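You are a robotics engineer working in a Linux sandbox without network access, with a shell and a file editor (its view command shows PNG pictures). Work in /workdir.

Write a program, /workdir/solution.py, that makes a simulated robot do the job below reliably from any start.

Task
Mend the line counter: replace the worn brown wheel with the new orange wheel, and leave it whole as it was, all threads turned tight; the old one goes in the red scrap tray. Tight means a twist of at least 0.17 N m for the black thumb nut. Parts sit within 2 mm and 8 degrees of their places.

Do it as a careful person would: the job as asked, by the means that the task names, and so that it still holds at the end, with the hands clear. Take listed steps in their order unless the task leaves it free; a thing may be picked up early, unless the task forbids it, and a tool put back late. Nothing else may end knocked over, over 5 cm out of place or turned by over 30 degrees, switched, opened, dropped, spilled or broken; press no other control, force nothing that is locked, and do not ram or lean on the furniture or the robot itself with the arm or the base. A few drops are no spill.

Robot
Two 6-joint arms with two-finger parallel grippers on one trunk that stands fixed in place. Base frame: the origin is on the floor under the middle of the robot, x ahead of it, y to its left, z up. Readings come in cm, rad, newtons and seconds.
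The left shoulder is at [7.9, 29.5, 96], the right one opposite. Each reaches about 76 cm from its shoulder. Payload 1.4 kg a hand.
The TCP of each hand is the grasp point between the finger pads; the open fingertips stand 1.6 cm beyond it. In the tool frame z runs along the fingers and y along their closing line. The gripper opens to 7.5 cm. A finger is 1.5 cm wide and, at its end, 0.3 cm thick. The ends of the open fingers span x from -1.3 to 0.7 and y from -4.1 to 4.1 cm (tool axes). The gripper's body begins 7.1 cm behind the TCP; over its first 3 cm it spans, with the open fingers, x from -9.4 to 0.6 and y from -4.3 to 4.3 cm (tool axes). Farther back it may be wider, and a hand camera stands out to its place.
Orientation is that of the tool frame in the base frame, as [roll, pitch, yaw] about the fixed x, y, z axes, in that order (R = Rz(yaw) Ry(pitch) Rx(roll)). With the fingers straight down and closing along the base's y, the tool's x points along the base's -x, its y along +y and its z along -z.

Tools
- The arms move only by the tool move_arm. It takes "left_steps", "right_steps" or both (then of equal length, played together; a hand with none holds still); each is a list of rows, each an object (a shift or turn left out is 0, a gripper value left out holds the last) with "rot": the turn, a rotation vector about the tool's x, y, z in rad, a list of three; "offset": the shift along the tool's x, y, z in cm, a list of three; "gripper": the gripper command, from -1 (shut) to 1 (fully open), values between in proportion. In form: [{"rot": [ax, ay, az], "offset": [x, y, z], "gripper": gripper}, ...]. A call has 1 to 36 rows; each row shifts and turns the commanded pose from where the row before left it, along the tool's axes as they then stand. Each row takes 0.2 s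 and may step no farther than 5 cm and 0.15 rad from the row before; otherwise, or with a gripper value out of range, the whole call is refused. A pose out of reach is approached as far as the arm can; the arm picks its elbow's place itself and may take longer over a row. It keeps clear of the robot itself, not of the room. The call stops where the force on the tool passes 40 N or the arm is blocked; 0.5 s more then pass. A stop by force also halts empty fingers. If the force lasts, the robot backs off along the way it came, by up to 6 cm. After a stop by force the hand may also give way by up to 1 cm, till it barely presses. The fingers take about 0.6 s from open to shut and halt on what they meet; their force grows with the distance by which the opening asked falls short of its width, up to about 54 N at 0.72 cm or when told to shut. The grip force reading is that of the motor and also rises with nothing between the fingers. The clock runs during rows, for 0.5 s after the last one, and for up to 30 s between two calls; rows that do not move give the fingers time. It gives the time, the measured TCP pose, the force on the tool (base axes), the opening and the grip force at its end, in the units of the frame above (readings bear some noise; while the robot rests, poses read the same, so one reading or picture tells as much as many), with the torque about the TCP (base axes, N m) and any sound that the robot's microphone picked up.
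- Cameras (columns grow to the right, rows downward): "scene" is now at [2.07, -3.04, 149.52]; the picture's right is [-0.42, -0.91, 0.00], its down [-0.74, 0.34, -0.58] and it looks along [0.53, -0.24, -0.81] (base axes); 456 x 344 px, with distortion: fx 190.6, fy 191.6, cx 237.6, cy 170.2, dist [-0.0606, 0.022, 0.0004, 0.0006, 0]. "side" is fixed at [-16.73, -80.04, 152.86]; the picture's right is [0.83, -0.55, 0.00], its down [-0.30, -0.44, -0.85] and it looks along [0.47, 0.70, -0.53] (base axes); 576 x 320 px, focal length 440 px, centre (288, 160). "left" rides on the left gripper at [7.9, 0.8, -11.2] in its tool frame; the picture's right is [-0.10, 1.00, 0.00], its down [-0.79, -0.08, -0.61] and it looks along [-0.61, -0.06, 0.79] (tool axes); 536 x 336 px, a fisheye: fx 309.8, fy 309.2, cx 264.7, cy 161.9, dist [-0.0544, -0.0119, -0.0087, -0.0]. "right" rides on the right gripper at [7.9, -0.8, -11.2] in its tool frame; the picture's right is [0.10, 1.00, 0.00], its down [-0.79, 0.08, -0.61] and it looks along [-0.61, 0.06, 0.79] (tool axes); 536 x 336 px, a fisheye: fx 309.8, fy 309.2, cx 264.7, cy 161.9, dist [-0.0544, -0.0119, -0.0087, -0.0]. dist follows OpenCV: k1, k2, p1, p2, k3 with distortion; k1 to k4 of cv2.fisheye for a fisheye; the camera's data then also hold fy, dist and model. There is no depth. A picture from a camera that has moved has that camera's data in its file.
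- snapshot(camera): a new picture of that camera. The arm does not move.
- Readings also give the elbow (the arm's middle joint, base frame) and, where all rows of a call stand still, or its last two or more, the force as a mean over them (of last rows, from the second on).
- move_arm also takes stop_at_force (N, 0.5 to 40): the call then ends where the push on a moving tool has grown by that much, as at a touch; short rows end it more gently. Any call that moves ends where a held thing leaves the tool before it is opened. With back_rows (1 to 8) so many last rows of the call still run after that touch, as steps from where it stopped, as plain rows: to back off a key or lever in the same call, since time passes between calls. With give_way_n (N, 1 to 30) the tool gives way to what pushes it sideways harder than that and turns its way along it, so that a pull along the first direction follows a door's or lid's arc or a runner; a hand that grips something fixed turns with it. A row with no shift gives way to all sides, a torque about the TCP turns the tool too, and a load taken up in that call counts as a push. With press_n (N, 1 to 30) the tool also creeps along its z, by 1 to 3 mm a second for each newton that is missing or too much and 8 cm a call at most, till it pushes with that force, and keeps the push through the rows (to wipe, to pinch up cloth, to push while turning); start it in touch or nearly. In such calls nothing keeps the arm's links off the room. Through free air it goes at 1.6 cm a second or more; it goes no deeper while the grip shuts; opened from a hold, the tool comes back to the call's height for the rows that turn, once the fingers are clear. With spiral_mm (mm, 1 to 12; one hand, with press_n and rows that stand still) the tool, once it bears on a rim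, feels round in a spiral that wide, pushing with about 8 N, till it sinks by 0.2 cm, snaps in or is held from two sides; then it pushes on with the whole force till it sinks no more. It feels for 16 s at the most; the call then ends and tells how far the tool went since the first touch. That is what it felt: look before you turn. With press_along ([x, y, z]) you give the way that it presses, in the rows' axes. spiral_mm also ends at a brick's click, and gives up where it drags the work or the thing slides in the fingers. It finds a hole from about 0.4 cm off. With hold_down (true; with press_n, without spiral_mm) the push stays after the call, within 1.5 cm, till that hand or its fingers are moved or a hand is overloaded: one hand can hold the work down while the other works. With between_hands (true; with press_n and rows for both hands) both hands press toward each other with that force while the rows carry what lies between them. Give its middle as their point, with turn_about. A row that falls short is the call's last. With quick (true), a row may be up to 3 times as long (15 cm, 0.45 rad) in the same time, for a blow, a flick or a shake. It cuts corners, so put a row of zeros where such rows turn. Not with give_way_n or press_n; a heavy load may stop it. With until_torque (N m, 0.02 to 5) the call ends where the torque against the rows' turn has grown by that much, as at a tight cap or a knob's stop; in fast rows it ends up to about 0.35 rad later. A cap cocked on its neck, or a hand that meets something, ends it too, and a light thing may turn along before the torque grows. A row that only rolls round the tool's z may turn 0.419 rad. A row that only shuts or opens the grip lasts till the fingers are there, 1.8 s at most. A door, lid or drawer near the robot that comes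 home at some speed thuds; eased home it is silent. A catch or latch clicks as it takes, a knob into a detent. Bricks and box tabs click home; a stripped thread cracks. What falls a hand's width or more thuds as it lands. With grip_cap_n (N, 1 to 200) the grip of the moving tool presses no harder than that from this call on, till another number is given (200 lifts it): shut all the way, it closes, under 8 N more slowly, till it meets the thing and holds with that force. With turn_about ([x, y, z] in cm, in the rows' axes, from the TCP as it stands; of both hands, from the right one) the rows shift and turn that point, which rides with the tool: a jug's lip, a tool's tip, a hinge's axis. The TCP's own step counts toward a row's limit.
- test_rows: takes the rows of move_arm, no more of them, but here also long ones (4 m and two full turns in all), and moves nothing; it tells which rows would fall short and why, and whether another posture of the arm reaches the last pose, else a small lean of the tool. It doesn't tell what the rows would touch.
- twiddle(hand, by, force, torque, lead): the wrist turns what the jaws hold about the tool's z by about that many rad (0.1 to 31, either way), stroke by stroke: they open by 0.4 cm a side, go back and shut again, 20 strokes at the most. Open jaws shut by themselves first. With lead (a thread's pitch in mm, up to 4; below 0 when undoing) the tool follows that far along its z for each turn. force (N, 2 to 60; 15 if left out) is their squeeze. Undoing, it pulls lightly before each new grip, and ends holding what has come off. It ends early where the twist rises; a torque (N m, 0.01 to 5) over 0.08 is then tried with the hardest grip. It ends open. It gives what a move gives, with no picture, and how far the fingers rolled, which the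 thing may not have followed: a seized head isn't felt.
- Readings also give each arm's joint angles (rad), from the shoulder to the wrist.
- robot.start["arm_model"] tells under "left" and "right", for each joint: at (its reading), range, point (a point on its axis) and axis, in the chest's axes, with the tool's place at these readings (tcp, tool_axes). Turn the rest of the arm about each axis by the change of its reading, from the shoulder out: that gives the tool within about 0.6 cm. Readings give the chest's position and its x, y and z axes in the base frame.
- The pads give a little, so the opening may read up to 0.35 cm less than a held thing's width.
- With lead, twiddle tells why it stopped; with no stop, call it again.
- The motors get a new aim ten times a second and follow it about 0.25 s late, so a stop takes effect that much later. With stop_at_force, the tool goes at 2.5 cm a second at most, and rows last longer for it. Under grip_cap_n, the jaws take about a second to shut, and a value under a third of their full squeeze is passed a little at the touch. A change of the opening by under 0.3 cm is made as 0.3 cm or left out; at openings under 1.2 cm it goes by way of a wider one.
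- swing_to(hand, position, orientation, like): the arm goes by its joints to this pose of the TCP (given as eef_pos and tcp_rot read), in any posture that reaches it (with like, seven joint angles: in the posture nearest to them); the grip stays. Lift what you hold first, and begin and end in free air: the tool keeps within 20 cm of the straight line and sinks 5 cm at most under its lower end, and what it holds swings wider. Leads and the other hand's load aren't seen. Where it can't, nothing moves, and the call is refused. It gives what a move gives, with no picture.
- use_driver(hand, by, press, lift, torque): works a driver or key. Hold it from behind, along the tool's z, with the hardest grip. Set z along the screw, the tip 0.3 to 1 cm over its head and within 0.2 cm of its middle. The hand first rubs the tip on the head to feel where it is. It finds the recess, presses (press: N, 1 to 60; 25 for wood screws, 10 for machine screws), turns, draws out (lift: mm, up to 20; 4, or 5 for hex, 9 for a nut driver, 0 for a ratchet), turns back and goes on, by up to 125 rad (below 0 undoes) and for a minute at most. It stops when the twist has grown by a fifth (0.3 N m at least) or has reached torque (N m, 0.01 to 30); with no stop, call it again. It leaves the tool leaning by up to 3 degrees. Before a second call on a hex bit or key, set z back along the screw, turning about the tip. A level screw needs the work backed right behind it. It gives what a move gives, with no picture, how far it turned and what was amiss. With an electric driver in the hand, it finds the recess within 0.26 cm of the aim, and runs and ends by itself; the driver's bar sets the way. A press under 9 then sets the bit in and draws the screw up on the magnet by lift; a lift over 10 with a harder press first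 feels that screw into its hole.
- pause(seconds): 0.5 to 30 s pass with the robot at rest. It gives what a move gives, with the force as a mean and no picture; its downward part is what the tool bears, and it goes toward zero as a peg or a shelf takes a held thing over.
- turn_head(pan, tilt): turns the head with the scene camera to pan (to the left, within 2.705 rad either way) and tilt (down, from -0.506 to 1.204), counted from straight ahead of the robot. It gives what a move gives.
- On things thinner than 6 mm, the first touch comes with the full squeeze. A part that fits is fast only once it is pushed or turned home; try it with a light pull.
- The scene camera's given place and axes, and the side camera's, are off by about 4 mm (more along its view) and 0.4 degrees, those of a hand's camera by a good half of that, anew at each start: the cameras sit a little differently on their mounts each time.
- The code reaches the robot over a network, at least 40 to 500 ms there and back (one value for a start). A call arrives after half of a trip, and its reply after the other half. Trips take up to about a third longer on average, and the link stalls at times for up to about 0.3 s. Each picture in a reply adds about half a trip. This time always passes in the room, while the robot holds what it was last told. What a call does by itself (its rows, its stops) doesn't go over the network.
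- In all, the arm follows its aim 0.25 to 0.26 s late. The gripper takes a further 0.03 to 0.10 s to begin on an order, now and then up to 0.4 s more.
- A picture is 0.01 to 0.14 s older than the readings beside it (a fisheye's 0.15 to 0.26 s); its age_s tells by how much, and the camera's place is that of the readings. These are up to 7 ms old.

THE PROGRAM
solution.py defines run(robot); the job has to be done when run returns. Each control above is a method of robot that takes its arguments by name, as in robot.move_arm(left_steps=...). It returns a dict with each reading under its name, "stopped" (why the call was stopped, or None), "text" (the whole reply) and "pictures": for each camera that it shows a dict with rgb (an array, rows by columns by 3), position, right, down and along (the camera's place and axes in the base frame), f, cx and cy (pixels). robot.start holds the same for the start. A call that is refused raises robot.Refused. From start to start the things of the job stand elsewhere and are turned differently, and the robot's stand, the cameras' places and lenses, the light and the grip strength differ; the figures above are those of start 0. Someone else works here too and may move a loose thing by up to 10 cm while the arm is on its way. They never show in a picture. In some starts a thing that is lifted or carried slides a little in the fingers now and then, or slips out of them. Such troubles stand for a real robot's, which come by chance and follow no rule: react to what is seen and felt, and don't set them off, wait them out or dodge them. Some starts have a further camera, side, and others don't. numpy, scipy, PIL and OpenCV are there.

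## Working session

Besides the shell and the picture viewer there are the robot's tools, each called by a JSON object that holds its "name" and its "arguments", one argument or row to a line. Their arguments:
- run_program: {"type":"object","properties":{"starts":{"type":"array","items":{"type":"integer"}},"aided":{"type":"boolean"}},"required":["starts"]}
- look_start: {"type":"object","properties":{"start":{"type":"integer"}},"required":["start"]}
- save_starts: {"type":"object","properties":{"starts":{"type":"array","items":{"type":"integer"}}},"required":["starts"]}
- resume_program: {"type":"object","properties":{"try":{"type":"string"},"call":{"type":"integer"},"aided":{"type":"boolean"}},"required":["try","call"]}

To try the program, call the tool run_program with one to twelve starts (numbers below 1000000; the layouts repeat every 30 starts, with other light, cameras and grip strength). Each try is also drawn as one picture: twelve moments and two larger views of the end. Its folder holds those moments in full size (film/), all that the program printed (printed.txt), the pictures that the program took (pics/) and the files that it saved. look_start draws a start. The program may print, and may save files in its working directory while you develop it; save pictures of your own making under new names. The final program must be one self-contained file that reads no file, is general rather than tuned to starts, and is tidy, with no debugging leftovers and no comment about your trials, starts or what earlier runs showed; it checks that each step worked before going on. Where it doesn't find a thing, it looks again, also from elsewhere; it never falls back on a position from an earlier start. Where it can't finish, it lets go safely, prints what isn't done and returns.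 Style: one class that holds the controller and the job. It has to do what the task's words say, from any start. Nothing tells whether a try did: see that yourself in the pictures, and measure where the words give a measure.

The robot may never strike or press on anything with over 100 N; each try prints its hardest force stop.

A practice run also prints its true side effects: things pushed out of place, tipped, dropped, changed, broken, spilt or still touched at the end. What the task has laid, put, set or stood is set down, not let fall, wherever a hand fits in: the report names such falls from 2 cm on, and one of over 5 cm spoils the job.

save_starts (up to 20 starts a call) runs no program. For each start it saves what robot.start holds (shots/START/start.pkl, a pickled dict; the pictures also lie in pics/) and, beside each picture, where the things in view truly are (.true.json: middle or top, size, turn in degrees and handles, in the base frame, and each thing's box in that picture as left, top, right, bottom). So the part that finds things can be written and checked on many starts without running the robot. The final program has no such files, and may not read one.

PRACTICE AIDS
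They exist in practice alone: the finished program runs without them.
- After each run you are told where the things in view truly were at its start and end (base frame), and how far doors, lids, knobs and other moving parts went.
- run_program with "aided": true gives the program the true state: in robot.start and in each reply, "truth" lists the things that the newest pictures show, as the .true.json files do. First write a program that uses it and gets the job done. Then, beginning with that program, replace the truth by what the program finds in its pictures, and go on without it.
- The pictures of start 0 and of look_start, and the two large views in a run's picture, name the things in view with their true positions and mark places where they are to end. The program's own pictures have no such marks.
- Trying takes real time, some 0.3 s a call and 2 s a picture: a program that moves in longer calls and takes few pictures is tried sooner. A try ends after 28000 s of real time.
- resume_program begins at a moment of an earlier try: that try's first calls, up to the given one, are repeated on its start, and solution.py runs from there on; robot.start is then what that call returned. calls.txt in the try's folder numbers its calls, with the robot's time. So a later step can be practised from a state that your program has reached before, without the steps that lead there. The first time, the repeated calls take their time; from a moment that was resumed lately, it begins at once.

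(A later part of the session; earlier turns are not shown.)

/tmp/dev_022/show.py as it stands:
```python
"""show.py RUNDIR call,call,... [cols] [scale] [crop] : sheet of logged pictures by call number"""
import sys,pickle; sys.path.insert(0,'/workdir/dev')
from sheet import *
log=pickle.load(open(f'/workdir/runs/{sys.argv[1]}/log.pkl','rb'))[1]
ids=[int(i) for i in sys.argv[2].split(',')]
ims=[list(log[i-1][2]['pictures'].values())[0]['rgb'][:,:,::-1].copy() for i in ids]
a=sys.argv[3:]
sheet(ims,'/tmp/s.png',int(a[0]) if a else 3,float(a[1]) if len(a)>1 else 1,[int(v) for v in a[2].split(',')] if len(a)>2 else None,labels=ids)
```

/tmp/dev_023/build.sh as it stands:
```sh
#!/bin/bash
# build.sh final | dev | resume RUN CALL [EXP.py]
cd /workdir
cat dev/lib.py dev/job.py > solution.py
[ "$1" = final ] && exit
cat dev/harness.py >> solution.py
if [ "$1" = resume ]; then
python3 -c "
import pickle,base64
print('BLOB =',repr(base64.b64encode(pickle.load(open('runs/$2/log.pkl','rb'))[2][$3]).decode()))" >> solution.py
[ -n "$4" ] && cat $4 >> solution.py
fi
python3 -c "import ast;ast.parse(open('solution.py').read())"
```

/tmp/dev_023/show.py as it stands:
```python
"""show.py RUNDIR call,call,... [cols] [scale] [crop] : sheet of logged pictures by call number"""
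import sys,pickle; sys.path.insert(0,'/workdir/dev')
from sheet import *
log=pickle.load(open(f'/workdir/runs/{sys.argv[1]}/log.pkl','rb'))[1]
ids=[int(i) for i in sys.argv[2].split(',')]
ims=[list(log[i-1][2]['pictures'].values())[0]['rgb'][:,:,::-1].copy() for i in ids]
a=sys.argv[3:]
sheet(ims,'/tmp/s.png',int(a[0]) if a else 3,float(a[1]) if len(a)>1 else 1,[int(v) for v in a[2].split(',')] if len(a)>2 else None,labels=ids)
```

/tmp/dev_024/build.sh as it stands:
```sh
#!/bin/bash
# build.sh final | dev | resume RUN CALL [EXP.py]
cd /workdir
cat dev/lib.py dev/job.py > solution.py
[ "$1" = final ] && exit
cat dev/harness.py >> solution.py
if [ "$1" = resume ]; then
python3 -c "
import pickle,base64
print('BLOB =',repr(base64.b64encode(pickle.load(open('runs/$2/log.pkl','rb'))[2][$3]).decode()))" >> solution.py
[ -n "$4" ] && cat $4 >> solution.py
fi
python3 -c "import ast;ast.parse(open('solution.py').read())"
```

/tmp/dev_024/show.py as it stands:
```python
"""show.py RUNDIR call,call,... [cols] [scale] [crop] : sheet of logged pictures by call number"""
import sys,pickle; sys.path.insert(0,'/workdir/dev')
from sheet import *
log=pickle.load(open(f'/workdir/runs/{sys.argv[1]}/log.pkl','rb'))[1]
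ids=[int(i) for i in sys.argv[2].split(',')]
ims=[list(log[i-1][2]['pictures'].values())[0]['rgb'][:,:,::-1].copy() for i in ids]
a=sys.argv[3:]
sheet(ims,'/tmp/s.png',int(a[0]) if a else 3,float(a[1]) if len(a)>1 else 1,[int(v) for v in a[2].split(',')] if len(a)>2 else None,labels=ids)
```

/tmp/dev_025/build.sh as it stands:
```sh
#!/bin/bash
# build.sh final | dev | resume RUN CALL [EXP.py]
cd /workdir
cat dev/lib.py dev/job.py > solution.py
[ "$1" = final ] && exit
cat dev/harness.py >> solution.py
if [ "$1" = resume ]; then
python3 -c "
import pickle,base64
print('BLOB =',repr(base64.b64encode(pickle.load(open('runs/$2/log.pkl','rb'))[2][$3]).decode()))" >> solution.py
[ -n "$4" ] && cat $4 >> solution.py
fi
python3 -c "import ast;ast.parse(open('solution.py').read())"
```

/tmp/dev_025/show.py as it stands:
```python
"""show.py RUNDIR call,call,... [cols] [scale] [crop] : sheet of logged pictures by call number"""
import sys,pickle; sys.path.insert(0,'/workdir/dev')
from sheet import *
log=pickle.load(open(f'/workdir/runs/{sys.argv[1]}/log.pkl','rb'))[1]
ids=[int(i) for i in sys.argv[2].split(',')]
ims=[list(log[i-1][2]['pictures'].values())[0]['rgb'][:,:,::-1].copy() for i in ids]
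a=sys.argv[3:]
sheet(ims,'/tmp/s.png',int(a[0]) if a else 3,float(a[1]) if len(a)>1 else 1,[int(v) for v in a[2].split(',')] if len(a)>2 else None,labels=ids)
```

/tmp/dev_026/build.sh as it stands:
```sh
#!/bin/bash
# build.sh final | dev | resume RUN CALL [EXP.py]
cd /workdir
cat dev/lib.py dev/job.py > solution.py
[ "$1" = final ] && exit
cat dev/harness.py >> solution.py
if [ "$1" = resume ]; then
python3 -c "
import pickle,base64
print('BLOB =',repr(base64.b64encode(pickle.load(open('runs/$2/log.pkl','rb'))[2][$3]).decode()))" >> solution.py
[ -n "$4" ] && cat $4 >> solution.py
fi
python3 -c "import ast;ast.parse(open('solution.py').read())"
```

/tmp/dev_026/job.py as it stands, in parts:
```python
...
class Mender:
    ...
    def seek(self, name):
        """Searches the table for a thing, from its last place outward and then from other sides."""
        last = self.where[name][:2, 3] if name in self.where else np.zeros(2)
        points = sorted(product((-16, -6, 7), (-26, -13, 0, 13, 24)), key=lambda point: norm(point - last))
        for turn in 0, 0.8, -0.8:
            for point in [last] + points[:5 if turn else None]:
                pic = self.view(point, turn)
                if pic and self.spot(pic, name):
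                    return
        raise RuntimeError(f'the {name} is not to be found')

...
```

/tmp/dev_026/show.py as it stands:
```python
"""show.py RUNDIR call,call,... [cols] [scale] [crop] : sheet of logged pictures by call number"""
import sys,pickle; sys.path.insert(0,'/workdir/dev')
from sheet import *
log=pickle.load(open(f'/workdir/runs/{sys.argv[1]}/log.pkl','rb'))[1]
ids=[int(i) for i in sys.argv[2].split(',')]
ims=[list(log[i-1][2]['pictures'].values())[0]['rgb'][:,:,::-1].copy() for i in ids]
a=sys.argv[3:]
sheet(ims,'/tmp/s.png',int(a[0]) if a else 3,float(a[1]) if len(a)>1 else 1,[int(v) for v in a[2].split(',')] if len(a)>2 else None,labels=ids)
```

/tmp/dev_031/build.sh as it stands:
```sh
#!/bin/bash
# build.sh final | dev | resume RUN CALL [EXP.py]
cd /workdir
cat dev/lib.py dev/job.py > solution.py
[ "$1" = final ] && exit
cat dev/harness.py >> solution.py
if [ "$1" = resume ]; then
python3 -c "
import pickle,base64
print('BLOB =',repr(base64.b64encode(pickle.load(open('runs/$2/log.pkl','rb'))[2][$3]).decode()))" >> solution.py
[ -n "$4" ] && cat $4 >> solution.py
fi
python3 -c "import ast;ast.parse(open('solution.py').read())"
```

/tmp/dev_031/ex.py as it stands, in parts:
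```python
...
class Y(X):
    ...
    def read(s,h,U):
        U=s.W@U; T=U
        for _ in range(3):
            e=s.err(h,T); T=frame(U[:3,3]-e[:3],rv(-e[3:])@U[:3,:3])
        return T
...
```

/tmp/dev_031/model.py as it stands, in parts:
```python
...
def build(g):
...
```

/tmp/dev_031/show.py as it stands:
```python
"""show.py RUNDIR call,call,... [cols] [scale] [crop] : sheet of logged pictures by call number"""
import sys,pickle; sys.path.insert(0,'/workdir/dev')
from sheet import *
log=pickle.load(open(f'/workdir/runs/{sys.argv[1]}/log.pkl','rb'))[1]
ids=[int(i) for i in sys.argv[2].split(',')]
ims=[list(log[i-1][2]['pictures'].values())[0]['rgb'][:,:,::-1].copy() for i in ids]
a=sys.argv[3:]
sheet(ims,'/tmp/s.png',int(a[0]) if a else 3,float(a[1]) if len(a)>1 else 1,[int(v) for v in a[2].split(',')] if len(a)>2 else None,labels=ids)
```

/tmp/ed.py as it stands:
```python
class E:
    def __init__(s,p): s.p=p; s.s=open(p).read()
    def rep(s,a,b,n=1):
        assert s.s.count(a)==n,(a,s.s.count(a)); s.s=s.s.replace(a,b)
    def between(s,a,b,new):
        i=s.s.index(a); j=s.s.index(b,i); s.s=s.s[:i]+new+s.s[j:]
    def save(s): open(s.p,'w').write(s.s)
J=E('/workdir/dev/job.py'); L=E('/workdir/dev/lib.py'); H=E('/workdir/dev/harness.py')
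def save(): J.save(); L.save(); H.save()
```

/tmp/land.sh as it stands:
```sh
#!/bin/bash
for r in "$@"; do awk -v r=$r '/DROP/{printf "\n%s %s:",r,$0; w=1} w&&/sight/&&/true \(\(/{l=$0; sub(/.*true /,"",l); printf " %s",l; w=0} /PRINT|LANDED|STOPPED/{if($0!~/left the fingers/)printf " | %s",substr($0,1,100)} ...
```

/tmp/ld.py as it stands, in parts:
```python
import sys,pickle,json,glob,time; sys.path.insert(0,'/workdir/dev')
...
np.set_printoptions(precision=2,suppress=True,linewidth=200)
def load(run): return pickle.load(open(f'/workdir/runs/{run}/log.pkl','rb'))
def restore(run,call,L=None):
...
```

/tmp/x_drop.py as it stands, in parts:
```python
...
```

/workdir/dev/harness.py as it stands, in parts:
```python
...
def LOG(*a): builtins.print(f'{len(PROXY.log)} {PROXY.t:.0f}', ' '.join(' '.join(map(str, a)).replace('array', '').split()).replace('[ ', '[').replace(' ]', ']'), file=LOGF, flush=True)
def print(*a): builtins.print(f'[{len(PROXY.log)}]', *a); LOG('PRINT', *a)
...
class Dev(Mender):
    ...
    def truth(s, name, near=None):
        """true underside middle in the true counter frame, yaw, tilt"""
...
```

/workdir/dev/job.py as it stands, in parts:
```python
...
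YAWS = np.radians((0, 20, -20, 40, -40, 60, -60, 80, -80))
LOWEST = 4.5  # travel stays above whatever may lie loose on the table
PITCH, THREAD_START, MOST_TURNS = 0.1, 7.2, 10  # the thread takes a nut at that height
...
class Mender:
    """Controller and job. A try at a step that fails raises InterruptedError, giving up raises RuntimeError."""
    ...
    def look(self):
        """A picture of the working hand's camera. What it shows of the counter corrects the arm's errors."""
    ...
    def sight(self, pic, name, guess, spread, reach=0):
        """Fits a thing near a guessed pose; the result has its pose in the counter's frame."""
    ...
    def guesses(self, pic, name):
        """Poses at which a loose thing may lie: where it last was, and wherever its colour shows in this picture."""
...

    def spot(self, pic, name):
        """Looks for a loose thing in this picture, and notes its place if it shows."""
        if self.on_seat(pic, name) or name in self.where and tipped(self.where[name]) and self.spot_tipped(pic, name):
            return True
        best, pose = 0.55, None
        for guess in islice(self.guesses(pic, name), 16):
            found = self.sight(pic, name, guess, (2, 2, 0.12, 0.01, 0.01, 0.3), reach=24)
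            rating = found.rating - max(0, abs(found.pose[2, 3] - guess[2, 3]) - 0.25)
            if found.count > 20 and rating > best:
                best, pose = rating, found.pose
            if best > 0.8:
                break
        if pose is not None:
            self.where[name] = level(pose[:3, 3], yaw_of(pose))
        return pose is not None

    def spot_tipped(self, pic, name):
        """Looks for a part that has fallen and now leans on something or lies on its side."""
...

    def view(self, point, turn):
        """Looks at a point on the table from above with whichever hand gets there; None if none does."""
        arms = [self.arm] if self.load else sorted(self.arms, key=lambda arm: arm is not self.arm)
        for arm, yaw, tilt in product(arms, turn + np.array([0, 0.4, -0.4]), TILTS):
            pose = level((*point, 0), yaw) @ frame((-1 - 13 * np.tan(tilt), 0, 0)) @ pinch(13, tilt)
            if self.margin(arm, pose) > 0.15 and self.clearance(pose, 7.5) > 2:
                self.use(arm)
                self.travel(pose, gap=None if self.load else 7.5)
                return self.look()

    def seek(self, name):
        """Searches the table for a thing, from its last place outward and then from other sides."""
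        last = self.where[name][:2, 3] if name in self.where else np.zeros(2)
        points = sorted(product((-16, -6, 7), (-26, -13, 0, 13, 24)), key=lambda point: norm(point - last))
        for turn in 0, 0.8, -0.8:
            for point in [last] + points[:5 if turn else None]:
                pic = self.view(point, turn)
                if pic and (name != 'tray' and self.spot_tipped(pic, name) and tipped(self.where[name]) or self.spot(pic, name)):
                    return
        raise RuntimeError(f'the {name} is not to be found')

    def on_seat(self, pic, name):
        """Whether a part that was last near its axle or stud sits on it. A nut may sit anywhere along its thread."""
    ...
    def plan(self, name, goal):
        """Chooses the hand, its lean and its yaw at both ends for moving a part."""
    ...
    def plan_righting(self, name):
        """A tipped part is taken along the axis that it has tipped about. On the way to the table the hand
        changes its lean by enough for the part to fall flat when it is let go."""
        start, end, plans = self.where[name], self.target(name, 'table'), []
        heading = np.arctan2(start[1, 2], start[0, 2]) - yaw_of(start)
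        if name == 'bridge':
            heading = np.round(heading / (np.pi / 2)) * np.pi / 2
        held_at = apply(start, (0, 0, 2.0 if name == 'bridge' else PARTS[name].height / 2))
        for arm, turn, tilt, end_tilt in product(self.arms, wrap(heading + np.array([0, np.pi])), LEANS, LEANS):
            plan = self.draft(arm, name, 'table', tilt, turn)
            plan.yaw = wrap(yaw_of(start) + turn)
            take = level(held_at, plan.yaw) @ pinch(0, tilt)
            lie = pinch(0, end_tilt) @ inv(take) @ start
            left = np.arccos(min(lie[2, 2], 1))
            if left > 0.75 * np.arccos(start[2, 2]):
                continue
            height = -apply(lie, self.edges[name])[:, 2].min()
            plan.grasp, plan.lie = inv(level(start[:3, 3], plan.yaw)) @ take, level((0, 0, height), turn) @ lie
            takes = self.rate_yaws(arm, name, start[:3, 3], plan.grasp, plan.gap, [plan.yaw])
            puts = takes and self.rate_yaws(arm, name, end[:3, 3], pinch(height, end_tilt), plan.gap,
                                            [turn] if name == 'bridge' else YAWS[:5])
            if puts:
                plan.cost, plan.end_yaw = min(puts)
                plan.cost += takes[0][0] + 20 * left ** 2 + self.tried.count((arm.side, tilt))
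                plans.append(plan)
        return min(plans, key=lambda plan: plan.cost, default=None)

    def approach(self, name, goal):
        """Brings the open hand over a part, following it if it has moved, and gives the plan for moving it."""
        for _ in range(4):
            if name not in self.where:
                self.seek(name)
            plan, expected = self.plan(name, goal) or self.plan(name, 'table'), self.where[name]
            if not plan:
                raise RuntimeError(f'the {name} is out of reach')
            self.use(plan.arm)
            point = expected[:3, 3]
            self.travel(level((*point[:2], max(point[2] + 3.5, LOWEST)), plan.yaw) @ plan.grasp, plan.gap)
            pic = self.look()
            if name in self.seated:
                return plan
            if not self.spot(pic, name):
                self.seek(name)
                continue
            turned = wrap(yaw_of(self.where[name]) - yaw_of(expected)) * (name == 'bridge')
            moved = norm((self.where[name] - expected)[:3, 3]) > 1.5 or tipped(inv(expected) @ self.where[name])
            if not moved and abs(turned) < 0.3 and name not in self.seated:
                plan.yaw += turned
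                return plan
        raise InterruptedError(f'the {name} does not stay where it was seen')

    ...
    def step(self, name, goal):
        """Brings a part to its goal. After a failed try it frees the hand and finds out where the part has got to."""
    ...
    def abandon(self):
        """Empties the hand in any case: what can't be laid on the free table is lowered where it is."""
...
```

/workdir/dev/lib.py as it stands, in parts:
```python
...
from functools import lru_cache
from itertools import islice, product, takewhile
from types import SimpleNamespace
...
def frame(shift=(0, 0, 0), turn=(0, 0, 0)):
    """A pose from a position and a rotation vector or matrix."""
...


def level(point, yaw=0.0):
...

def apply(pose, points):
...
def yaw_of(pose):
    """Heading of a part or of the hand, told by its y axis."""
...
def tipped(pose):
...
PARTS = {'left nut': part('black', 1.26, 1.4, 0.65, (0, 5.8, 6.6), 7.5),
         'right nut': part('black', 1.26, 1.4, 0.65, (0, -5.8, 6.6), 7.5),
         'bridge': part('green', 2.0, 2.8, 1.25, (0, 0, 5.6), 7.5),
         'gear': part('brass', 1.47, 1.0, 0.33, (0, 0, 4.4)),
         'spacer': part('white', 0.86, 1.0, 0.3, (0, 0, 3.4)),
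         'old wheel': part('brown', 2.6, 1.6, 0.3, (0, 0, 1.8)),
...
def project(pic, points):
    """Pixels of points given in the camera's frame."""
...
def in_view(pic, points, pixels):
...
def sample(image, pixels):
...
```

```bash
cd /workdir && /tmp/land.sh 031_start45; grep -v "look good\|settle" runs/031_start45/dbg.txt | sed -n '7,42p' | cut -c1-190
```

```text
031_start45 11 370 DROP 3 of 14: (([-8.3, 4.1, 0.1]), -75.0, 93)
031_start45 104 544 DROP 1 of 14: (([-9.4, 0.6, 0.1]), -70.0, 93)
031_start45 200 727 DROP 5 of 14: (([-5.4, 9.5, 0.]), -102.0, 0)
031_start45 265 846 DROP 2 of 14: (([-12.3, 5.1, 0.]), -82.0, 0)
10 368 sight bridge good 0.91 share 0.69 n 269 [0. 0.05 5.58] moved [-0.37 0.28 -0.16] rot [-0. 0.2 -0.1] true (([0. , 0. , 5.6]), -90.0, 0)
11 370 DROP 3 of 14
12 374 KEY heard thud
12 374 PRINT Trying again: the bridge left the fingers.
26 402 sight bridge good 0.57 share 0.58 n 81 [-8.6 4.34 0.01] moved [-28.07 14.65 0.05] rot [6.7 15.5 22.4] true (([-8.3, 4.1, 0.1]), -75.0, 93)
26 402 sight bridge good 0.90 share 0.56 n 128 [-9.66 3.79 1.55] moved [-26.04 15.18 1.46] rot [-12.4 91.8 11.9] true (([-8.3, 4.1, 0.1]), -75.0, 93)
26 402 sight bridge good 0.58 share 0.57 n 82 [-7.34 2.93 0.14] moved [-28.03 -5.55 -12.57] rot [24.9 -82. 11.4] true (([-8.3, 4.1, 0.1]), -75.0, 93)
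26 402 plan ('right', 'tilt 0', ([15., 0.]), 'cost 34.8') lie [-0. 42. -0.] to [-10.4 14.4 0.] 0.8s
28 407 sight bridge good 0.95 share 0.58 n 194 [-9.63 3.82 1.5] moved [0.28 0.29 0.98] rot [-12.5 91.7 11.7] true (([-8.3, 4.1, 0.1]), -75.0, 93)
28 407 sight bridge good 0.54 share 0.72 n 135 [-8.51 4.53 0.7] moved [-15.5 0.02 -6.95] rot [10.6 -85. 12.7] true (([-8.3, 4.1, 0.1]), -75.0, 93)
28 407 sight bridge good 0.95 share 0.57 n 193 [-9.64 3.81 1.51] moved [-6.89 -4.89 1.07] rot [-12.5 91.7 11.6] true (([-8.3, 4.1, 0.1]), -75.0, 93)
28 407 sight bridge good 0.53 share 0.72 n 134 [-8.52 4.48 0.77] moved [-21.68 -8.64 -6.33] rot [11.2 -85.2 12.5] true (([-8.3, 4.1, 0.1]), -75.0, 93)
34 423 glide miss [2.28 1.65 1.6] F [-2.0, -1.3, 1.0]
35 424 glide miss [-0.13 0.07 -0.48] F [-0.2, -0.2, 1.0]
36 426 glide miss [1.91 1.26 0.59] F [-1.3, 0.2, 0.4]
36 426 arrived True [-1.9 -1.28 -0.61]
38 427 sight bridge good 0.94 share 0.50 n 206 [-9.64 3.75 1.48] moved [-1.08 0.02 -0.2] rot [-12.3 91.6 11.4] true (([-8.2, 4.1, 0.1]), -75.0, 93)
41 434 sight bridge good 0.93 share 0.59 n 239 [-12.15 13.87 4.75] moved [0.04 -0.01 -0.05] rot [-1.2 43.5 -0.6] true (([-11. , 13.7, 4.]), -90.0, 45)
41 434 sight bridge good 0.93 share 0.59 n 239 [-12.13 13.88 4.75] moved [0.21 0.06 4.42] rot [-1.3 43.6 -0.6] true (([-11. , 13.7, 4.]), -90.0, 45)
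41 434 sight bridge good 0.91 share 0.58 n 231 [-12.09 13.91 4.74] moved [0.57 0.34 8.83] rot [-1.3 43.7 -0.6] true (([-11. , 13.7, 4.]), -90.0, 45)
43 439 glide miss [-3.83 -2.73 -9.32] F [-1.2, -1.6, 6.4] load [-11.35 14.72 1.35] true (([-10.2, 14.5, 0.6]), -90.0, 42)
47 443 sight bridge good 1.00 share 0.53 n 227 [-11.66 14.77 0.45] moved [-3.12 0.52 4.53] rot [0.8 0.3 -0.5] true (([-11.6, 14.6, 0.]), -90.0, 0)
47 443 sight bridge good 1.00 share 0.53 n 226 [-11.66 14.77 0.45] moved [-18.53 -6.63 4.54] rot [0.8 0.3 -0.5] true (([-11.6, 14.6, 0.]), -90.0, 0)
47 443 plan ('right', 'tilt 25', ([-1., 0.]), 'cost 0.3') lie [0. 0. 0.] to [-10.4 14.4 0.] 0.0s
49 448 sight bridge good 1.00 share 0.92 n 343 [-11.73 14.73 0.11] moved [-0.72 -0.36 1.06] rot [0.4 0.6 0.1] true (([-11.6, 14.6, 0.]), -90.0, 0)
53 457 glide miss [0.82 0.6 -0.32] F [-0.6, 0.5, 1.0]
54 459 glide miss [2.08 2.59 1.48] F [-1.1, -1.3, 2.0]
55 460 glide miss [0.5 0.64 -1.27] F [-0.9, -0.8, 3.3]
55 460 arrived True [-0.51 -0.61 1.23]
57 462 sight bridge good 0.99 share 0.80 n 340 [-11.82 14.76 0.14] moved [-1.41 0.36 0.35] rot [0.4 0.8 -0.1] true (([-11.6, 14.5, 0.]), -90.0, 0)
60 466 sight bridge good 0.96 share 0.74 n 302 [-10.38 14.54 4.59] moved [0.07 -0.01 -0.03] rot [-0.1 0.5 -0.1] true (([-10.3, 14.5, 4.5]), -90.0, 1)
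60 466 sight bridge good 0.96 share 0.74 n 302 [-10.38 14.54 4.59] moved [0.08 -0. 4.46] rot [-0.1 0.5 -0.1] true (([-10.3, 14.5, 4.5]), -90.0, 1)
60 466 sight bridge good 0.96 share 0.74 n 301 [-10.37 14.54 4.59] moved [0.11 0. 8.94] rot [-0.1 0.5 -0.1] true (([-10.3, 14.5, 4.5]), -90.0, 1)
62 470 glide miss [2.71 -0.34 -6.52] F [-1.1, -2.0, 4.6] load [-10.68 14.44 0.14] true (([-10.4, 14.3, 0.]), -90.0, 1)
66 475 sight bridge good 1.00 share 0.92 n 344 [-10.57 14.41 0.13] moved [1.07 -0.3 1.27] rot [0.3 0.5 -0.3] true (([-10.4, 14.3, 0.]), -90.0, 0)
66 475 MARK ===== 9 bridge -> seat
```

```bash
cd /workdir && rm -rf /tmp/dev_031 && cp -r dev /tmp/dev_031
cat > /tmp/trk.py <<'EOF'
import pickle,sys
s,log,st=pickle.load(open(f'/workdir/runs/{sys.argv[1]}/log.pkl','rb')); last={}
for i,l in enumerate(log):
    if l[0]!='snapshot': continue
    for t in l[2].get('truth',[]):
        if any(w in t['name'] for w in sys.argv[2:]) and 'centre' in t:
            v=(t['centre'],t['yaw'],t['tilt'])
            if last.get(t['name'])!=v: print(i+1,t['name'],v); last[t['name']]=v
EOF
python3 /tmp/trk.py 031_start45 'red scrap'; grep "DROP\|plan\|PRINT\|MARK" runs/031_start45/dbg.txt | cut -c1-140; python3 - <<'EOF'
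import pickle
s,log,st=pickle.load(open('/workdir/runs/031_start45/log.pkl','rb'))
print([i+1 for i,l in enumerate(log[:130]) if l[0]=='snapshot'])
EOF
```

```text
3 red scrap tray ([35.2, -12.9, 75.5], 96.0, 0)
16 red scrap tray ([33.4, -13.6, 75.5], 104.0, 0)
109 red scrap tray ([28.9, -14.8, 75.5], 119.0, 0)
270 red scrap tray ([28.7, -14.9, 75.5], 119.0, 0)
0 353 MARK ===== 2 bridge -> table
0 353 plan ('right', 'tilt 20', ([0., 0.]), 'cost 0.0') lie [0. 0. 0.] to [-10.4 14.4 0.] 0.2s
11 370 DROP 3 of 14
12 374 PRINT Trying again: the bridge left the fingers.
26 402 plan ('right', 'tilt 0', ([15., 0.]), 'cost 34.8') lie [-0. 42. -0.] to [-10.4 14.4 0.] 0.8s
47 443 plan ('right', 'tilt 25', ([-1., 0.]), 'cost 0.3') lie [0. 0. 0.] to [-10.4 14.4 0.] 0.0s
66 475 MARK ===== 9 bridge -> seat
66 475 plan ('right', 'tilt 20', ([-0., 0.]), 'cost 0.0') lie [0. 0. 0.] to [0. 0. 5.6] 0.2s
93 526 MARK ===== 2 bridge -> table
93 526 plan ('right', 'tilt 20', ([0., 0.]), 'cost 0.0') lie [0. 0. 0.] to [-10.4 14.4 0.] 0.1s
104 544 DROP 1 of 14
105 548 PRINT Trying again: the bridge left the fingers.
119 579 plan ('right', 'tilt -10', ([20., 0.]), 'cost 33.6') lie [0. 32. 1.] to [-10.4 14.4 0.] 1.2s
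143 626 plan ('right', 'tilt 25', ([-0., 0.]), 'cost 0.3') lie [0. 0. 0.] to [-10.4 14.4 0.] 0.0s
161 655 MARK ===== 9 bridge -> seat
161 655 plan ('right', 'tilt 20', ([-0., 0.]), 'cost 0.0') lie [0. 0. 0.] to [0. 0. 5.6] 0.1s
188 706 MARK ===== 2 bridge -> table
188 706 plan ('right', 'tilt 20', ([0., 0.]), 'cost 0.0') lie [0. 0. 0.] to [-10.4 14.4 0.] 0.1s
200 727 DROP 5 of 14
201 730 PRINT Trying again: the bridge left the fingers.
205 735 plan ('right', 'tilt 25', ([-12., 0.]), 'cost 0.5') lie [0. 0. 0.] to [-10.4 14.4 0.] 0.2s
223 765 MARK ===== 9 bridge -> seat
223 765 plan ('right', 'tilt 20', ([-1., 0.]), 'cost 0.0') lie [0. 0. 0.] to [0. 0. 5.6] 0.2s
252 822 MARK ===== 2 bridge -> table
252 822 plan ('right', 'tilt 20', ([0., 0.]), 'cost 0.0') lie [0. 0. 0.] to [-10.4 14.4 0.] 0.1s
265 846 DROP 2 of 14
266 849 PRINT Trying again: the bridge left the fingers.
270 854 plan ('right', 'tilt 25', ([8., 0.]), 'cost 1.8') lie [0. 0. 0.] to [-10.4 14.4 0.] 1.8s
289 890 MARK ===== 9 bridge -> seat
289 890 plan ('right', 'tilt 20', ([-0., 0.]), 'cost 0.0') lie [0. 0. 0.] to [0. 0. 5.6] 0.2s
[3, 10, 16, 18, 20, 22, 24, 26, 28, 38, 41, 47, 49, 57, 60, 66, 68, 75, 78, 84, 93, 95, 103, 109, 111, 113, 115, 117, 119, 121]
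```

```bash
cd /workdir && cat > /tmp/e6.py <<'EOF'
exec(open('/tmp/ed.py').read())
J.between("    def spot(self, pic, name):","    def view(self",'''    def level_fits(self, pic, name):
        """Rating and pose of each place in this picture where a thing may lie flat."""
        for guess in islice(self.guesses(pic, name), 16):
            found = self.sight(pic, name, guess, (2, 2, 0.12, 0.01, 0.01, 0.3), reach=24)
            if found.count > 20:
                afloat = max(0, abs(found.pose[2, 3] - guess[2, 3]) - 0.25)
                yield found.rating - afloat, level(found.pose[:3, 3], yaw_of(found.pose))

    def tipped_fits(self, pic, name):
        """The same for a part that leans on something or lies on its side. Only a close match counts."""
        middle = np.array([0, 0, PARTS[name].height / 2])
        rolls = {'bridge': (np.pi / 2, -np.pi / 2, 0), 'tray': ()}.get(name, (0.4, -0.4))
        for guess, roll in product(islice(self.guesses(pic, name), 8), rolls):
            rolled = guess @ frame(middle, (0, roll, 0)) @ frame(-middle)
            found = self.sight(pic, name, rolled, (1.5, 1.5, 1.5, 0.3, 0.3, 0.2), reach=36)
            grounded = -0.5 < apply(found.pose, self.edges[name])[:, 2].min() < guess[2, 3] + 0.5
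            if found.count > 30 and found.rating > 0.8 and grounded and tipped(found.pose):
                yield found.rating, found.pose

    def spot(self, pic, name):
        """Looks for a loose thing in this picture, and notes its place if it shows."""
        if self.on_seat(pic, name):
            return True
        best, place = 0.55, None
        for rating, pose in chain(self.level_fits(pic, name), self.tipped_fits(pic, name)):
            if rating > best:
                best, place = rating, pose
            if best > 0.8:
                break
        if place is not None:
            self.where[name] = place
        return place is not None

''')
J.rep("if pic and (name != 'tray' and self.spot_tipped(pic, name) and tipped(self.where[name]) or self.spot(pic, name)):","if pic and self.spot(pic, name):")
J.rep("""                    self.seek(name)
                if not (failed""","""                    self.seek(name)
                    self.spot(self.look(), 'tray')  # what falls may push it aside
                if not (failed""")
L.rep("from itertools import islice,","from itertools import chain, islice,")
save()
EOF
python3 /tmp/e6.py
cat > /tmp/t8.py <<'EOF'
exec(open('/tmp/ld.py').read())
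import collections,random
random.seed(int(sys.argv[1])); res=collections.defaultdict(list)
for run in sys.argv[2:]:
    Lg=load(run); calls=[c for c in sorted(Lg[2]) if c>10 and Lg[1][c-1][0]=='snapshot']
    for c in random.sample(calls,14):
        m=restore(run,c,Lg)
        if not m.arm: continue
        pic=m.look()
        for name in PARTS:
            if name=='tray' or name not in m.where or name in m.seated or m.load and m.load.name==name: continue
            p=apply(pic.pose,m.where[name][:3,3])
            if not in_view(pic,p,project(pic,p)) or norm(p)>32: continue
            lv=max([r for r,_ in islice(m.level_fits(pic,name),1)],default=0)
            tp=[(round(r,2),round(np.degrees(np.arccos(q[2,2])))) for r,q in m.tipped_fits(pic,name)]
            res[name.split()[-1]].append(lv)
            if tp: print(run,c,name,'level %.2f'%lv,'dist %.0f'%norm(p),tp[:3])
print({k:(len(v),int((np.array(v)<0.8).sum())) for k,v in res.items()})
EOF
export OMP_NUM_THREADS=1; (timeout 550 python3 /tmp/t8.py 1 024_start32 024_start33 024_start34 024_start35 024_start37 > /tmp/o1 2>&1 & timeout 550 python3 /tmp/t8.py 2 024_start38 024_start39 024_start41 024_start42 024_start43 > /tmp/o2 2>&1; wait); cat /tmp/o1 /tmp/o2 | sed 's/np.float64//g' | cut -c1-150 | tail -40
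```

```text
024_start32 187 right nut level 1.00 dist 18 [((0.97), 22)]
024_start32 226 gear level 0.76 dist 18 [((0.86), 65)]
024_start32 529 right nut level 1.00 dist 18 [((1.0), 21)]
024_start33 355 right nut level 0.99 dist 12 [((0.85), 22), ((0.88), 29)]
024_start34 522 right nut level 1.00 dist 19 [((1.0), 21), ((1.0), 21)]
024_start34 205 right nut level 0.88 dist 27 [((0.97), 8)]
024_start37 335 gear level 0.83 dist 18 [((1.0), 9), ((0.91), 31), ((1.0), 8)]
024_start37 203 left nut level 0.92 dist 25 [((0.89), 11)]
024_start37 678 right nut level 0.95 dist 18 [((0.87), 39)]
024_start37 306 spacer level 0.93 dist 19 [((1.0), 11)]
{'nut': (30, 3), 'wheel': (35, 5), 'bridge': (10, 0), 'gear': (10, 2), 'spacer': (2, 0)}
024_start38 94 left nut level 1.00 dist 19 [((1.0), 21), ((1.0), 22)]
024_start38 420 right nut level 1.00 dist 22 [((1.0), 24), ((1.0), 9), ((1.0), 33)]
024_start38 194 right nut level 1.00 dist 26 [((1.0), 42)]
024_start38 387 old wheel level 0.98 dist 30 [((0.83), 12), ((0.82), 12)]
024_start38 358 right nut level 1.00 dist 23 [((1.0), 45)]
024_start38 358 old wheel level 0.97 dist 29 [((0.83), 10), ((0.85), 11)]
024_start38 335 old wheel level 0.98 dist 27 [((0.85), 11)]
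024_start39 343 right nut level 0.89 dist 26 [((0.95), 8), ((0.92), 44)]
024_start39 277 right nut level 1.00 dist 17 [((1.0), 39)]
024_start39 387 right nut level 1.00 dist 28 [((0.97), 24)]
024_start39 268 spacer level 0.84 dist 20 [((0.82), 9)]
024_start41 291 left nut level 1.00 dist 22 [((0.89), 20)]
024_start41 383 left nut level 1.00 dist 23 [((1.0), 44)]
024_start42 629 right nut level 0.97 dist 18 [((0.98), 38)]
024_start42 259 right nut level 1.00 dist 17 [((1.0), 15), ((1.0), 22), ((1.0), 12)]
024_start42 518 right nut level 1.00 dist 19 [((1.0), 22), ((1.0), 22)]
024_start42 327 right nut level 0.99 dist 13 [((0.87), 42)]
024_start42 402 left nut level 1.00 dist 18 [((0.92), 33), ((1.0), 22)]
024_start43 413 right nut level 1.00 dist 26 [((1.0), 12)]
024_start43 274 right nut level 0.98 dist 19 [((0.97), 43)]
{'nut': (57, 6), 'wheel': (35, 4), 'gear': (5, 1), 'bridge': (10, 2), 'spacer': (3, 0)}
```

```bash
cd /workdir && cat > /tmp/e7.py <<'EOF'
exec(open('/tmp/ed.py').read())
J.rep('''        """The same for a part that leans on something or lies on its side. Only a close match counts."""
''','''        """The same for a part that leans or lies on its side. Only a large one's outline tells that."""
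''')
J.rep("rolls = {'bridge': (np.pi / 2, -np.pi / 2, 0), 'tray': ()}.get(name, (0.4, -0.4))","rolls = (np.pi / 2, -np.pi / 2, 0) if name == 'bridge' else (0.4, -0.4) if 'wheel' in name else ()")
save()
EOF
python3 /tmp/e7.py
cat > /tmp/x_drop2.tpl <<'EOF'
def resume(m):
    real = PROXY.r; st = SimpleNamespace(name=None, left=None)
    class Hook:
        def __getattr__(s, n): return getattr(real, n)
        def move_arm(s, **k):
            rows = k.get('left_steps') or k.get('right_steps')
            if st.left is not None and m.load and m.load.name == st.name and st.name not in m.seated:
                for i, r in enumerate(rows):
                    if 'offset' in r:
                        st.left -= 1
                        if st.left < 0:
                            r['gripper'] = min(1, 2 * (m.load.width + 0.7) / 7.5 - 1); st.left = None
                            LOG('DROP', st.name, 'row', i, 'of', len(rows))
                            del rows[i + 3:]; rows += [{}, {}]
                            out = dict(real.move_arm(**k))
                            out = dict(real.swing_to(hand=m.arm.side, position=out[m.arm.side + '_eef_pos'], orientation=out[m.arm.side + '_tcp_rot'], like=out[m.arm.side + '_joint angles']))
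                            out['stopped'] = 'forced drop'; return out
            return real.move_arm(**k)
    PROXY.r = Hook()
    view = Mender.view; m.views = 0
    def counted(s, *a):
        s.views += 1
        if s.views > 14: LOG('LANDED', s.truth(st.name)); raise RuntimeError('enough')
        return view(s, *a)
    Dev.view = counted
    for name, rows in TESTS:
        try:
            for i, row in enumerate(rows):
                if i: m.step(name, 'seat')
                st.name, st.left, m.views = name, row, 0
                m.step(name, 'table')
        except RuntimeError as e: print('GAVE UP', name, e); m.abandon()
EOF
cat > /tmp/drop2.sh <<'EOF'
#!/bin/bash
(echo "TESTS = $3"; cat /tmp/x_drop2.tpl) > /tmp/x_drop.py; /workdir/dev/build.sh resume $1 $2 /tmp/x_drop.py
EOF
chmod +x /tmp/drop2.sh; /tmp/drop2.sh 024_start45 205 "[('gear',[4,6,7,9]),('spacer',[4,6,8]),('old wheel',[5,7,8,9,10])]"
```

```text
(no output)
```

{"name": "resume_program", "arguments": {
  "try": "024_start45",
  "call": 205,
  "aided": true
}}

```text
start 45: the program ran to its end; ended at 798 s after 228 calls; force stops 0; side effects: none; picture: runs/032_start45/film.png
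truly, at the start (base frame, cm): new orange wheel middle [54.5, -1.1, 74.8], turned -47.0 degrees; dial bridge middle [46.5, -10.5, 81.0], turned -90.0 degrees; black thumb nut middle [46.5, -4.7, 81.3], turned -90.0 degrees; black thumb nut middle [46.5, -16.3, 81.3], turned -90.0 degrees; worn brown wheel middle [46.5, -10.5, 76.6], turned -90.0 degrees; scrap tray top [35.2, -12.9, 74.4], turned 96.0 degrees; red scrap tray middle [35.2, -12.9, 75.5], turned 96.0 degrees; leaflet middle [72.0, -12.7, 87.3], turned -93.0 degrees
truly, at the end (base frame, cm): new orange wheel middle [54.5, -1.1, 74.8], turned -47.0 degrees; white spacer middle [61.3, -3.3, 74.5], turned -12.0 degrees; brass counter gear middle [41.0, -9.5, 75.5], turned -128.0 degrees; dial bridge middle [36.0, 3.7, 75.4], turned -90.0 degrees; black thumb nut middle [38.2, -28.4, 74.7], turned -94.0 degrees; black thumb nut middle [44.9, -23.0, 74.7], turned -9.0 degrees; worn brown wheel middle [46.8, -8.1, 78.0], turned -108.0 degrees; scrap tray top [34.8, -12.9, 74.4], turned 98.0 degrees; red scrap tray middle [34.8, -12.9, 75.5], turned 98.0 degrees; leaflet middle [72.0, -12.7, 87.3], turned -93.0 degrees
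[19] Trying again: the gear left the fingers.
[50] GAVE UP gear enough
[64] Trying again: the spacer left the fingers.
[94] GAVE UP spacer enough
[106] Trying again: the old wheel left the fingers.
[121] Trying again: the old wheel left the fingers.
[182] Trying again: the old wheel left the fingers.
[222] GAVE UP old wheel enough
```

```bash
cd /workdir && /tmp/land.sh 032_start45 | cut -c1-330
```

```text
032_start45 18 414 DROP gear row 4 of 6: | 19 418 STOPPED forced drop (([-5.5, 1. , 1.]), -128.0, 90) | 50 474 LANDED (([-5.5, 1. , 1.]), -128.0, 90) | 50 474 PRINT GAVE UP gear enough
032_start45 63 501 DROP spacer row 4 of 8: | 64 505 STOPPED forced drop (([14.8, 7.2, 0.]), -12.0, 0) | 94 560 LANDED (([14.8, 7.2, 0.]), -12.0, 0) | 94 560 PRINT GAVE UP spacer enough
032_start45 105 579 DROP old wheel row 5 of 9: | 106 583 STOPPED forced drop (([0. , 0. , 1.8]), -82.0, 0) | 121 605 STOPPED stopped in row 9 (right hand): the held thing left the tool; the commanded pose is n
032_start45 181 710 DROP old wheel row 7 of 9: | 182 714 STOPPED forced drop (([0.3, 2.4, 3.2]), -108.0, 57) | 222 794 LANDED (([0.3, 2.4, 3.2]), -108.0, 57) | 222 794 PRINT GAVE UP old wheel enough
```

```bash
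cd /workdir && python3 - <<'EOF'
import pickle
s,log,st=pickle.load(open('/workdir/runs/032_start45/log.pkl','rb'))
for i,l in enumerate(log):
    if l[0]=='snapshot' and (19<i<50 or 64<i<95 or 182<i<200): print(i+1,''.join(t['name'].split()[-1][0] if 'wheel' not in t['name'] else t['name'][0].upper() for t in l[2]['truth']),end=' | ')
EOF
python3 dev/show.py 032_start45 24,26,69,71,187,189 2 1.0
```

```text
23 NsgbnnWttl | 25 NsgbnnWttl | 27 NsgbnnWttl | 29 NsgbnnWttl | 31 NsgbnnWttl | 33 NsgbnnWttl | 35 NsgbnnWttl | 37 NsgbnnWtt | 39 NgbnnWtt | 42 NgbnnWtt | 44 NsgbnnWtt | 46 NsgbnnWttl | 48 NsgbnnWtttl | 50 NsgbnnWttlt | 68 NsgbnnWttl | 70 NsgbnnWttl | 72 NsgbnnWttl | 74 NsgbnnWttl | 76 NgbnnWttl | 78 NsgbnnWttl | 80 NsgbnnWttl | 82 NsgbnnWtt | 84 NsgbnnWtt | 86 NgbnnWtt | 88 NsgbnnWtt | 90 NsgbnnWttl | 92 NsgbnnWtttl | 94 NsgbnnWttlt | 186 NsgbnnWttl | 188 NsgbnnWttl | 190 NsgbnnWttl | 192 NsgbnnWttl | 194 NsgbnnWttl | 195 NsgbnnWttl | 197 NsgbnnWttl | 200 NsgbnnWttl | Traceback (most recent call last):
  File "/workdir/dev/show.py", line 6, in <module>
    ims=[list(log[i-1][2]['pictures'].values())[0]['rgb'][:,:,::-1].copy() for i in ids]
         ~~~~~~~~~~~~~~~~~~~~~~~~~~~~~~~~~~~~~~^^^
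IndexError: list index out of range
```

```bash
cd /workdir && python3 dev/show.py 032_start45 23,25,68,74,186,188 2 1.0
```

```text
(no output)
```

View /tmp/s.png

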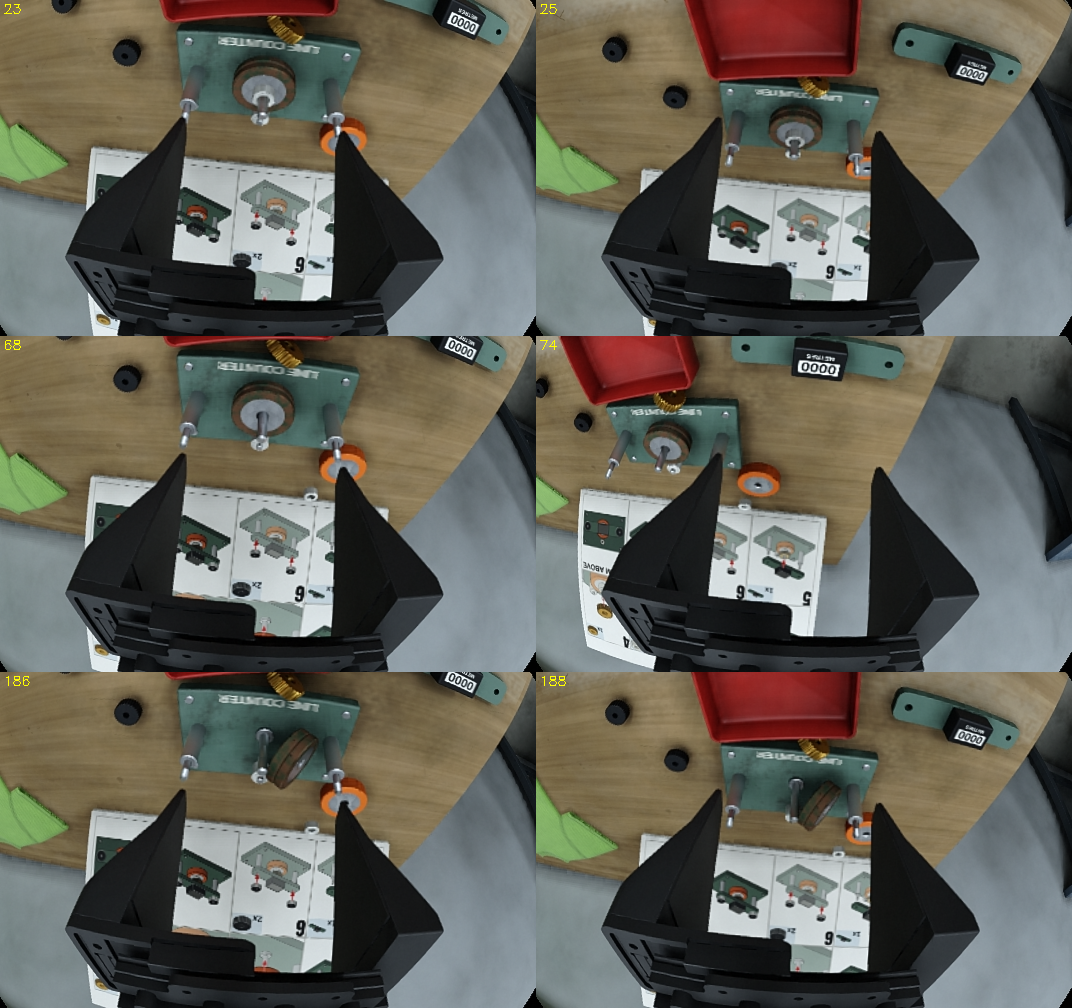

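```bash
cd /workdir; cat > /tmp/e8.py <<'EOF'
exec(open('/tmp/ed.py').read())
J.between("    def tipped_fits(self","    def view(self",'''    def tipped_fits(self, pic, name):
        """The same for a part that leans on something or lies on its side. Only a close match counts."""
        middle, eye = np.array([0, 0, PARTS[name].height / 2]), inv(pic.pose)[:3, 3]
        turns = [(0, roll, 0) for roll in (np.pi / 2, -np.pi / 2, 0)] if name == 'bridge' else TUMBLES
        for guess, turn in product(islice(self.guesses(pic, name), 5), turns):
            rolled = guess @ frame(middle, turn) @ frame(-middle)
            sunk, sightline = guess[2, 3] - self.underside(name, rolled), eye - apply(guess, middle)
            rolled = frame(sightline * sunk / sightline[2]) @ rolled
            found = self.sight(pic, name, rolled, (1.5, 1.5, 1.5, 0.3, 0.3, 0.2), reach=36)
            grounded = -0.5 < self.underside(name, found.pose) < guess[2, 3] + 0.7
            if found.count > 30 and found.rating > 0.75 and grounded and tipped(found.pose):
                yield found.rating, found.pose

    def underside(self, name, pose):
        return apply(pose, self.edges[name])[:, 2].min()

    def spot(self, pic, name):
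        """Looks for a loose thing in this picture, and notes its place if it shows."""
        if self.on_seat(pic, name):
            return True
        best, place = 0.55, None
        for rating, pose in self.level_fits(pic, name):
            if rating > best:
                best, place = rating, pose
            if best > 0.8:
                break
        if place is None and name != 'tray':
            _, place = max(self.tipped_fits(pic, name), key=lambda option: option[0], default=(0, None))
        if place is not None:
            self.where[name] = place
        return place is not None

''')
J.rep("height = -apply(lie, self.edges[name])[:, 2].min()","height = -self.underside(name, lie)")
J.rep("LOWEST = 4.5","TUMBLES = [roll * np.array([np.cos(way), np.sin(way), 0]) for roll in (0.6, 1.25) for way in np.arange(8) * np.pi / 4]\nLOWEST = 4.5")
L.rep("from itertools import chain, islice,","from itertools import islice,")
save()
EOF
python3 /tmp/e8.py
cat > /tmp/t9.py <<'EOF'
exec(open('/tmp/ld.py').read())
def go(run,name,calls):
    Lg=load(run)
    for c in calls:
        m=restore(run,c,Lg); pic=m.look(); m.tried=[]; t=time.time()
        lv=max([r for r,_ in m.level_fits(pic,name)],default=0); g=[x[:3,3].round(1) for x in islice(m.guesses(pic,name),5)]
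        tp=sorted(m.tipped_fits(pic,name),key=lambda o:-o[0]); t=time.time()-t
        print(name,c,'level %.2f'%lv,len(g),'%.0fs'%t,[(round(r,2),apply(q,(0,0,PARTS[name].height/2)).round(1),q[:3,2]) for r,q in tp[:2]],end=' ')
        if tp:
            m.where[name]=tp[0][1]; p=m.plan(name,'table')
            print(p and (p.arm.side,np.degrees([p.tilt,p.yaw,p.end_yaw,np.arccos(p.lie[2,2])]).round(),round(p.cost)),end='')
        print()
if sys.argv[1]=='1': go('032_start45','gear',[23,25,27,29,31]); go('027_start45','bridge',[17,19]); go('030_start37','bridge',[273,277])
else: go('032_start45','old wheel',[186,188,190,192,194]); go('032_start45','spacer',[68,74])
EOF
export OMP_NUM_THREADS=1; (python3 /tmp/t9.py 1 > /tmp/o1 2>&1 & python3 /tmp/t9.py 2 > /tmp/o2 2>&1; wait); cat /tmp/o1 /tmp/o2 | sed 's/np.float64//g;s/array//g' | cut -c1-240
```

```text
gear 23 level 0.00 2 1s [] 
gear 25 level 0.00 1 1s [] 
gear 27 level 0.00 1 1s [] 
gear 29 level 0.00 2 2s [] 
gear 31 level 0.00 1 1s [] 
bridge 17 level 0.33 4 1s [((0.91), ([-6.7,  5.5,  1.8]), ([-1.  , -0.  , -0.01]))] ('left', ([50.,  0.,  0., 40.]), 12)
bridge 19 level 0.29 5 1s [((0.92), ([-6.6,  5.5,  1.7]), ([-1., -0., -0.]))] ('left', ([50.,  0.,  0., 40.]), 12)
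bridge 273 level 0.25 2 1s [((0.95), ([-12.3,   4.2,   1.5]), ([-0.51, -0.86, -0.05]))] ('right', ([50., 59.,  0., 43.]), 15)
bridge 277 level 0.21 3 1s [((0.94), ([-12.3,   4.2,   1.5]), ([-0.52, -0.85, -0.06]))] ('right', ([50., 59.,  0., 43.]), 15)
old wheel 186 level 0.00 2 1s [((0.93), ([0.2, 2.4, 4.1]), ([0.17, 0.82, 0.55])), ((0.77), ([-0.4,  2.1,  4.6]), ([0.42, 0.86, 0.29]))] ('right', ([10., 78.,  0., 17.]), 3)
old wheel 188 level 0.30 3 2s [] 
old wheel 190 level 0.00 2 2s [((0.83), ([0.4, 2.4, 3.9]), ([0.16, 0.82, 0.55]))] ('right', ([10., 79.,  0., 17.]), 3)
old wheel 192 level 0.38 4 3s [((0.92), ([0.3, 2.5, 4. ]), ([0.16, 0.82, 0.55])), ((0.92), ([0.1, 2.5, 4.1]), ([0.16, 0.82, 0.55]))] ('right', ([10., 79.,  0., 16.]), 3)
old wheel 194 level 0.33 3 2s [((0.9), ([0.5, 2.3, 3.8]), ([0.16, 0.81, 0.57])), ((0.84), ([0.4, 2.4, 3.9]), ([0.15, 0.81, 0.57]))] ('right', ([10., 79.,  0., 15.]), 3)
spacer 68 level 0.00 5 1s [] 
spacer 74 level 0.00 5 1s [] 
```

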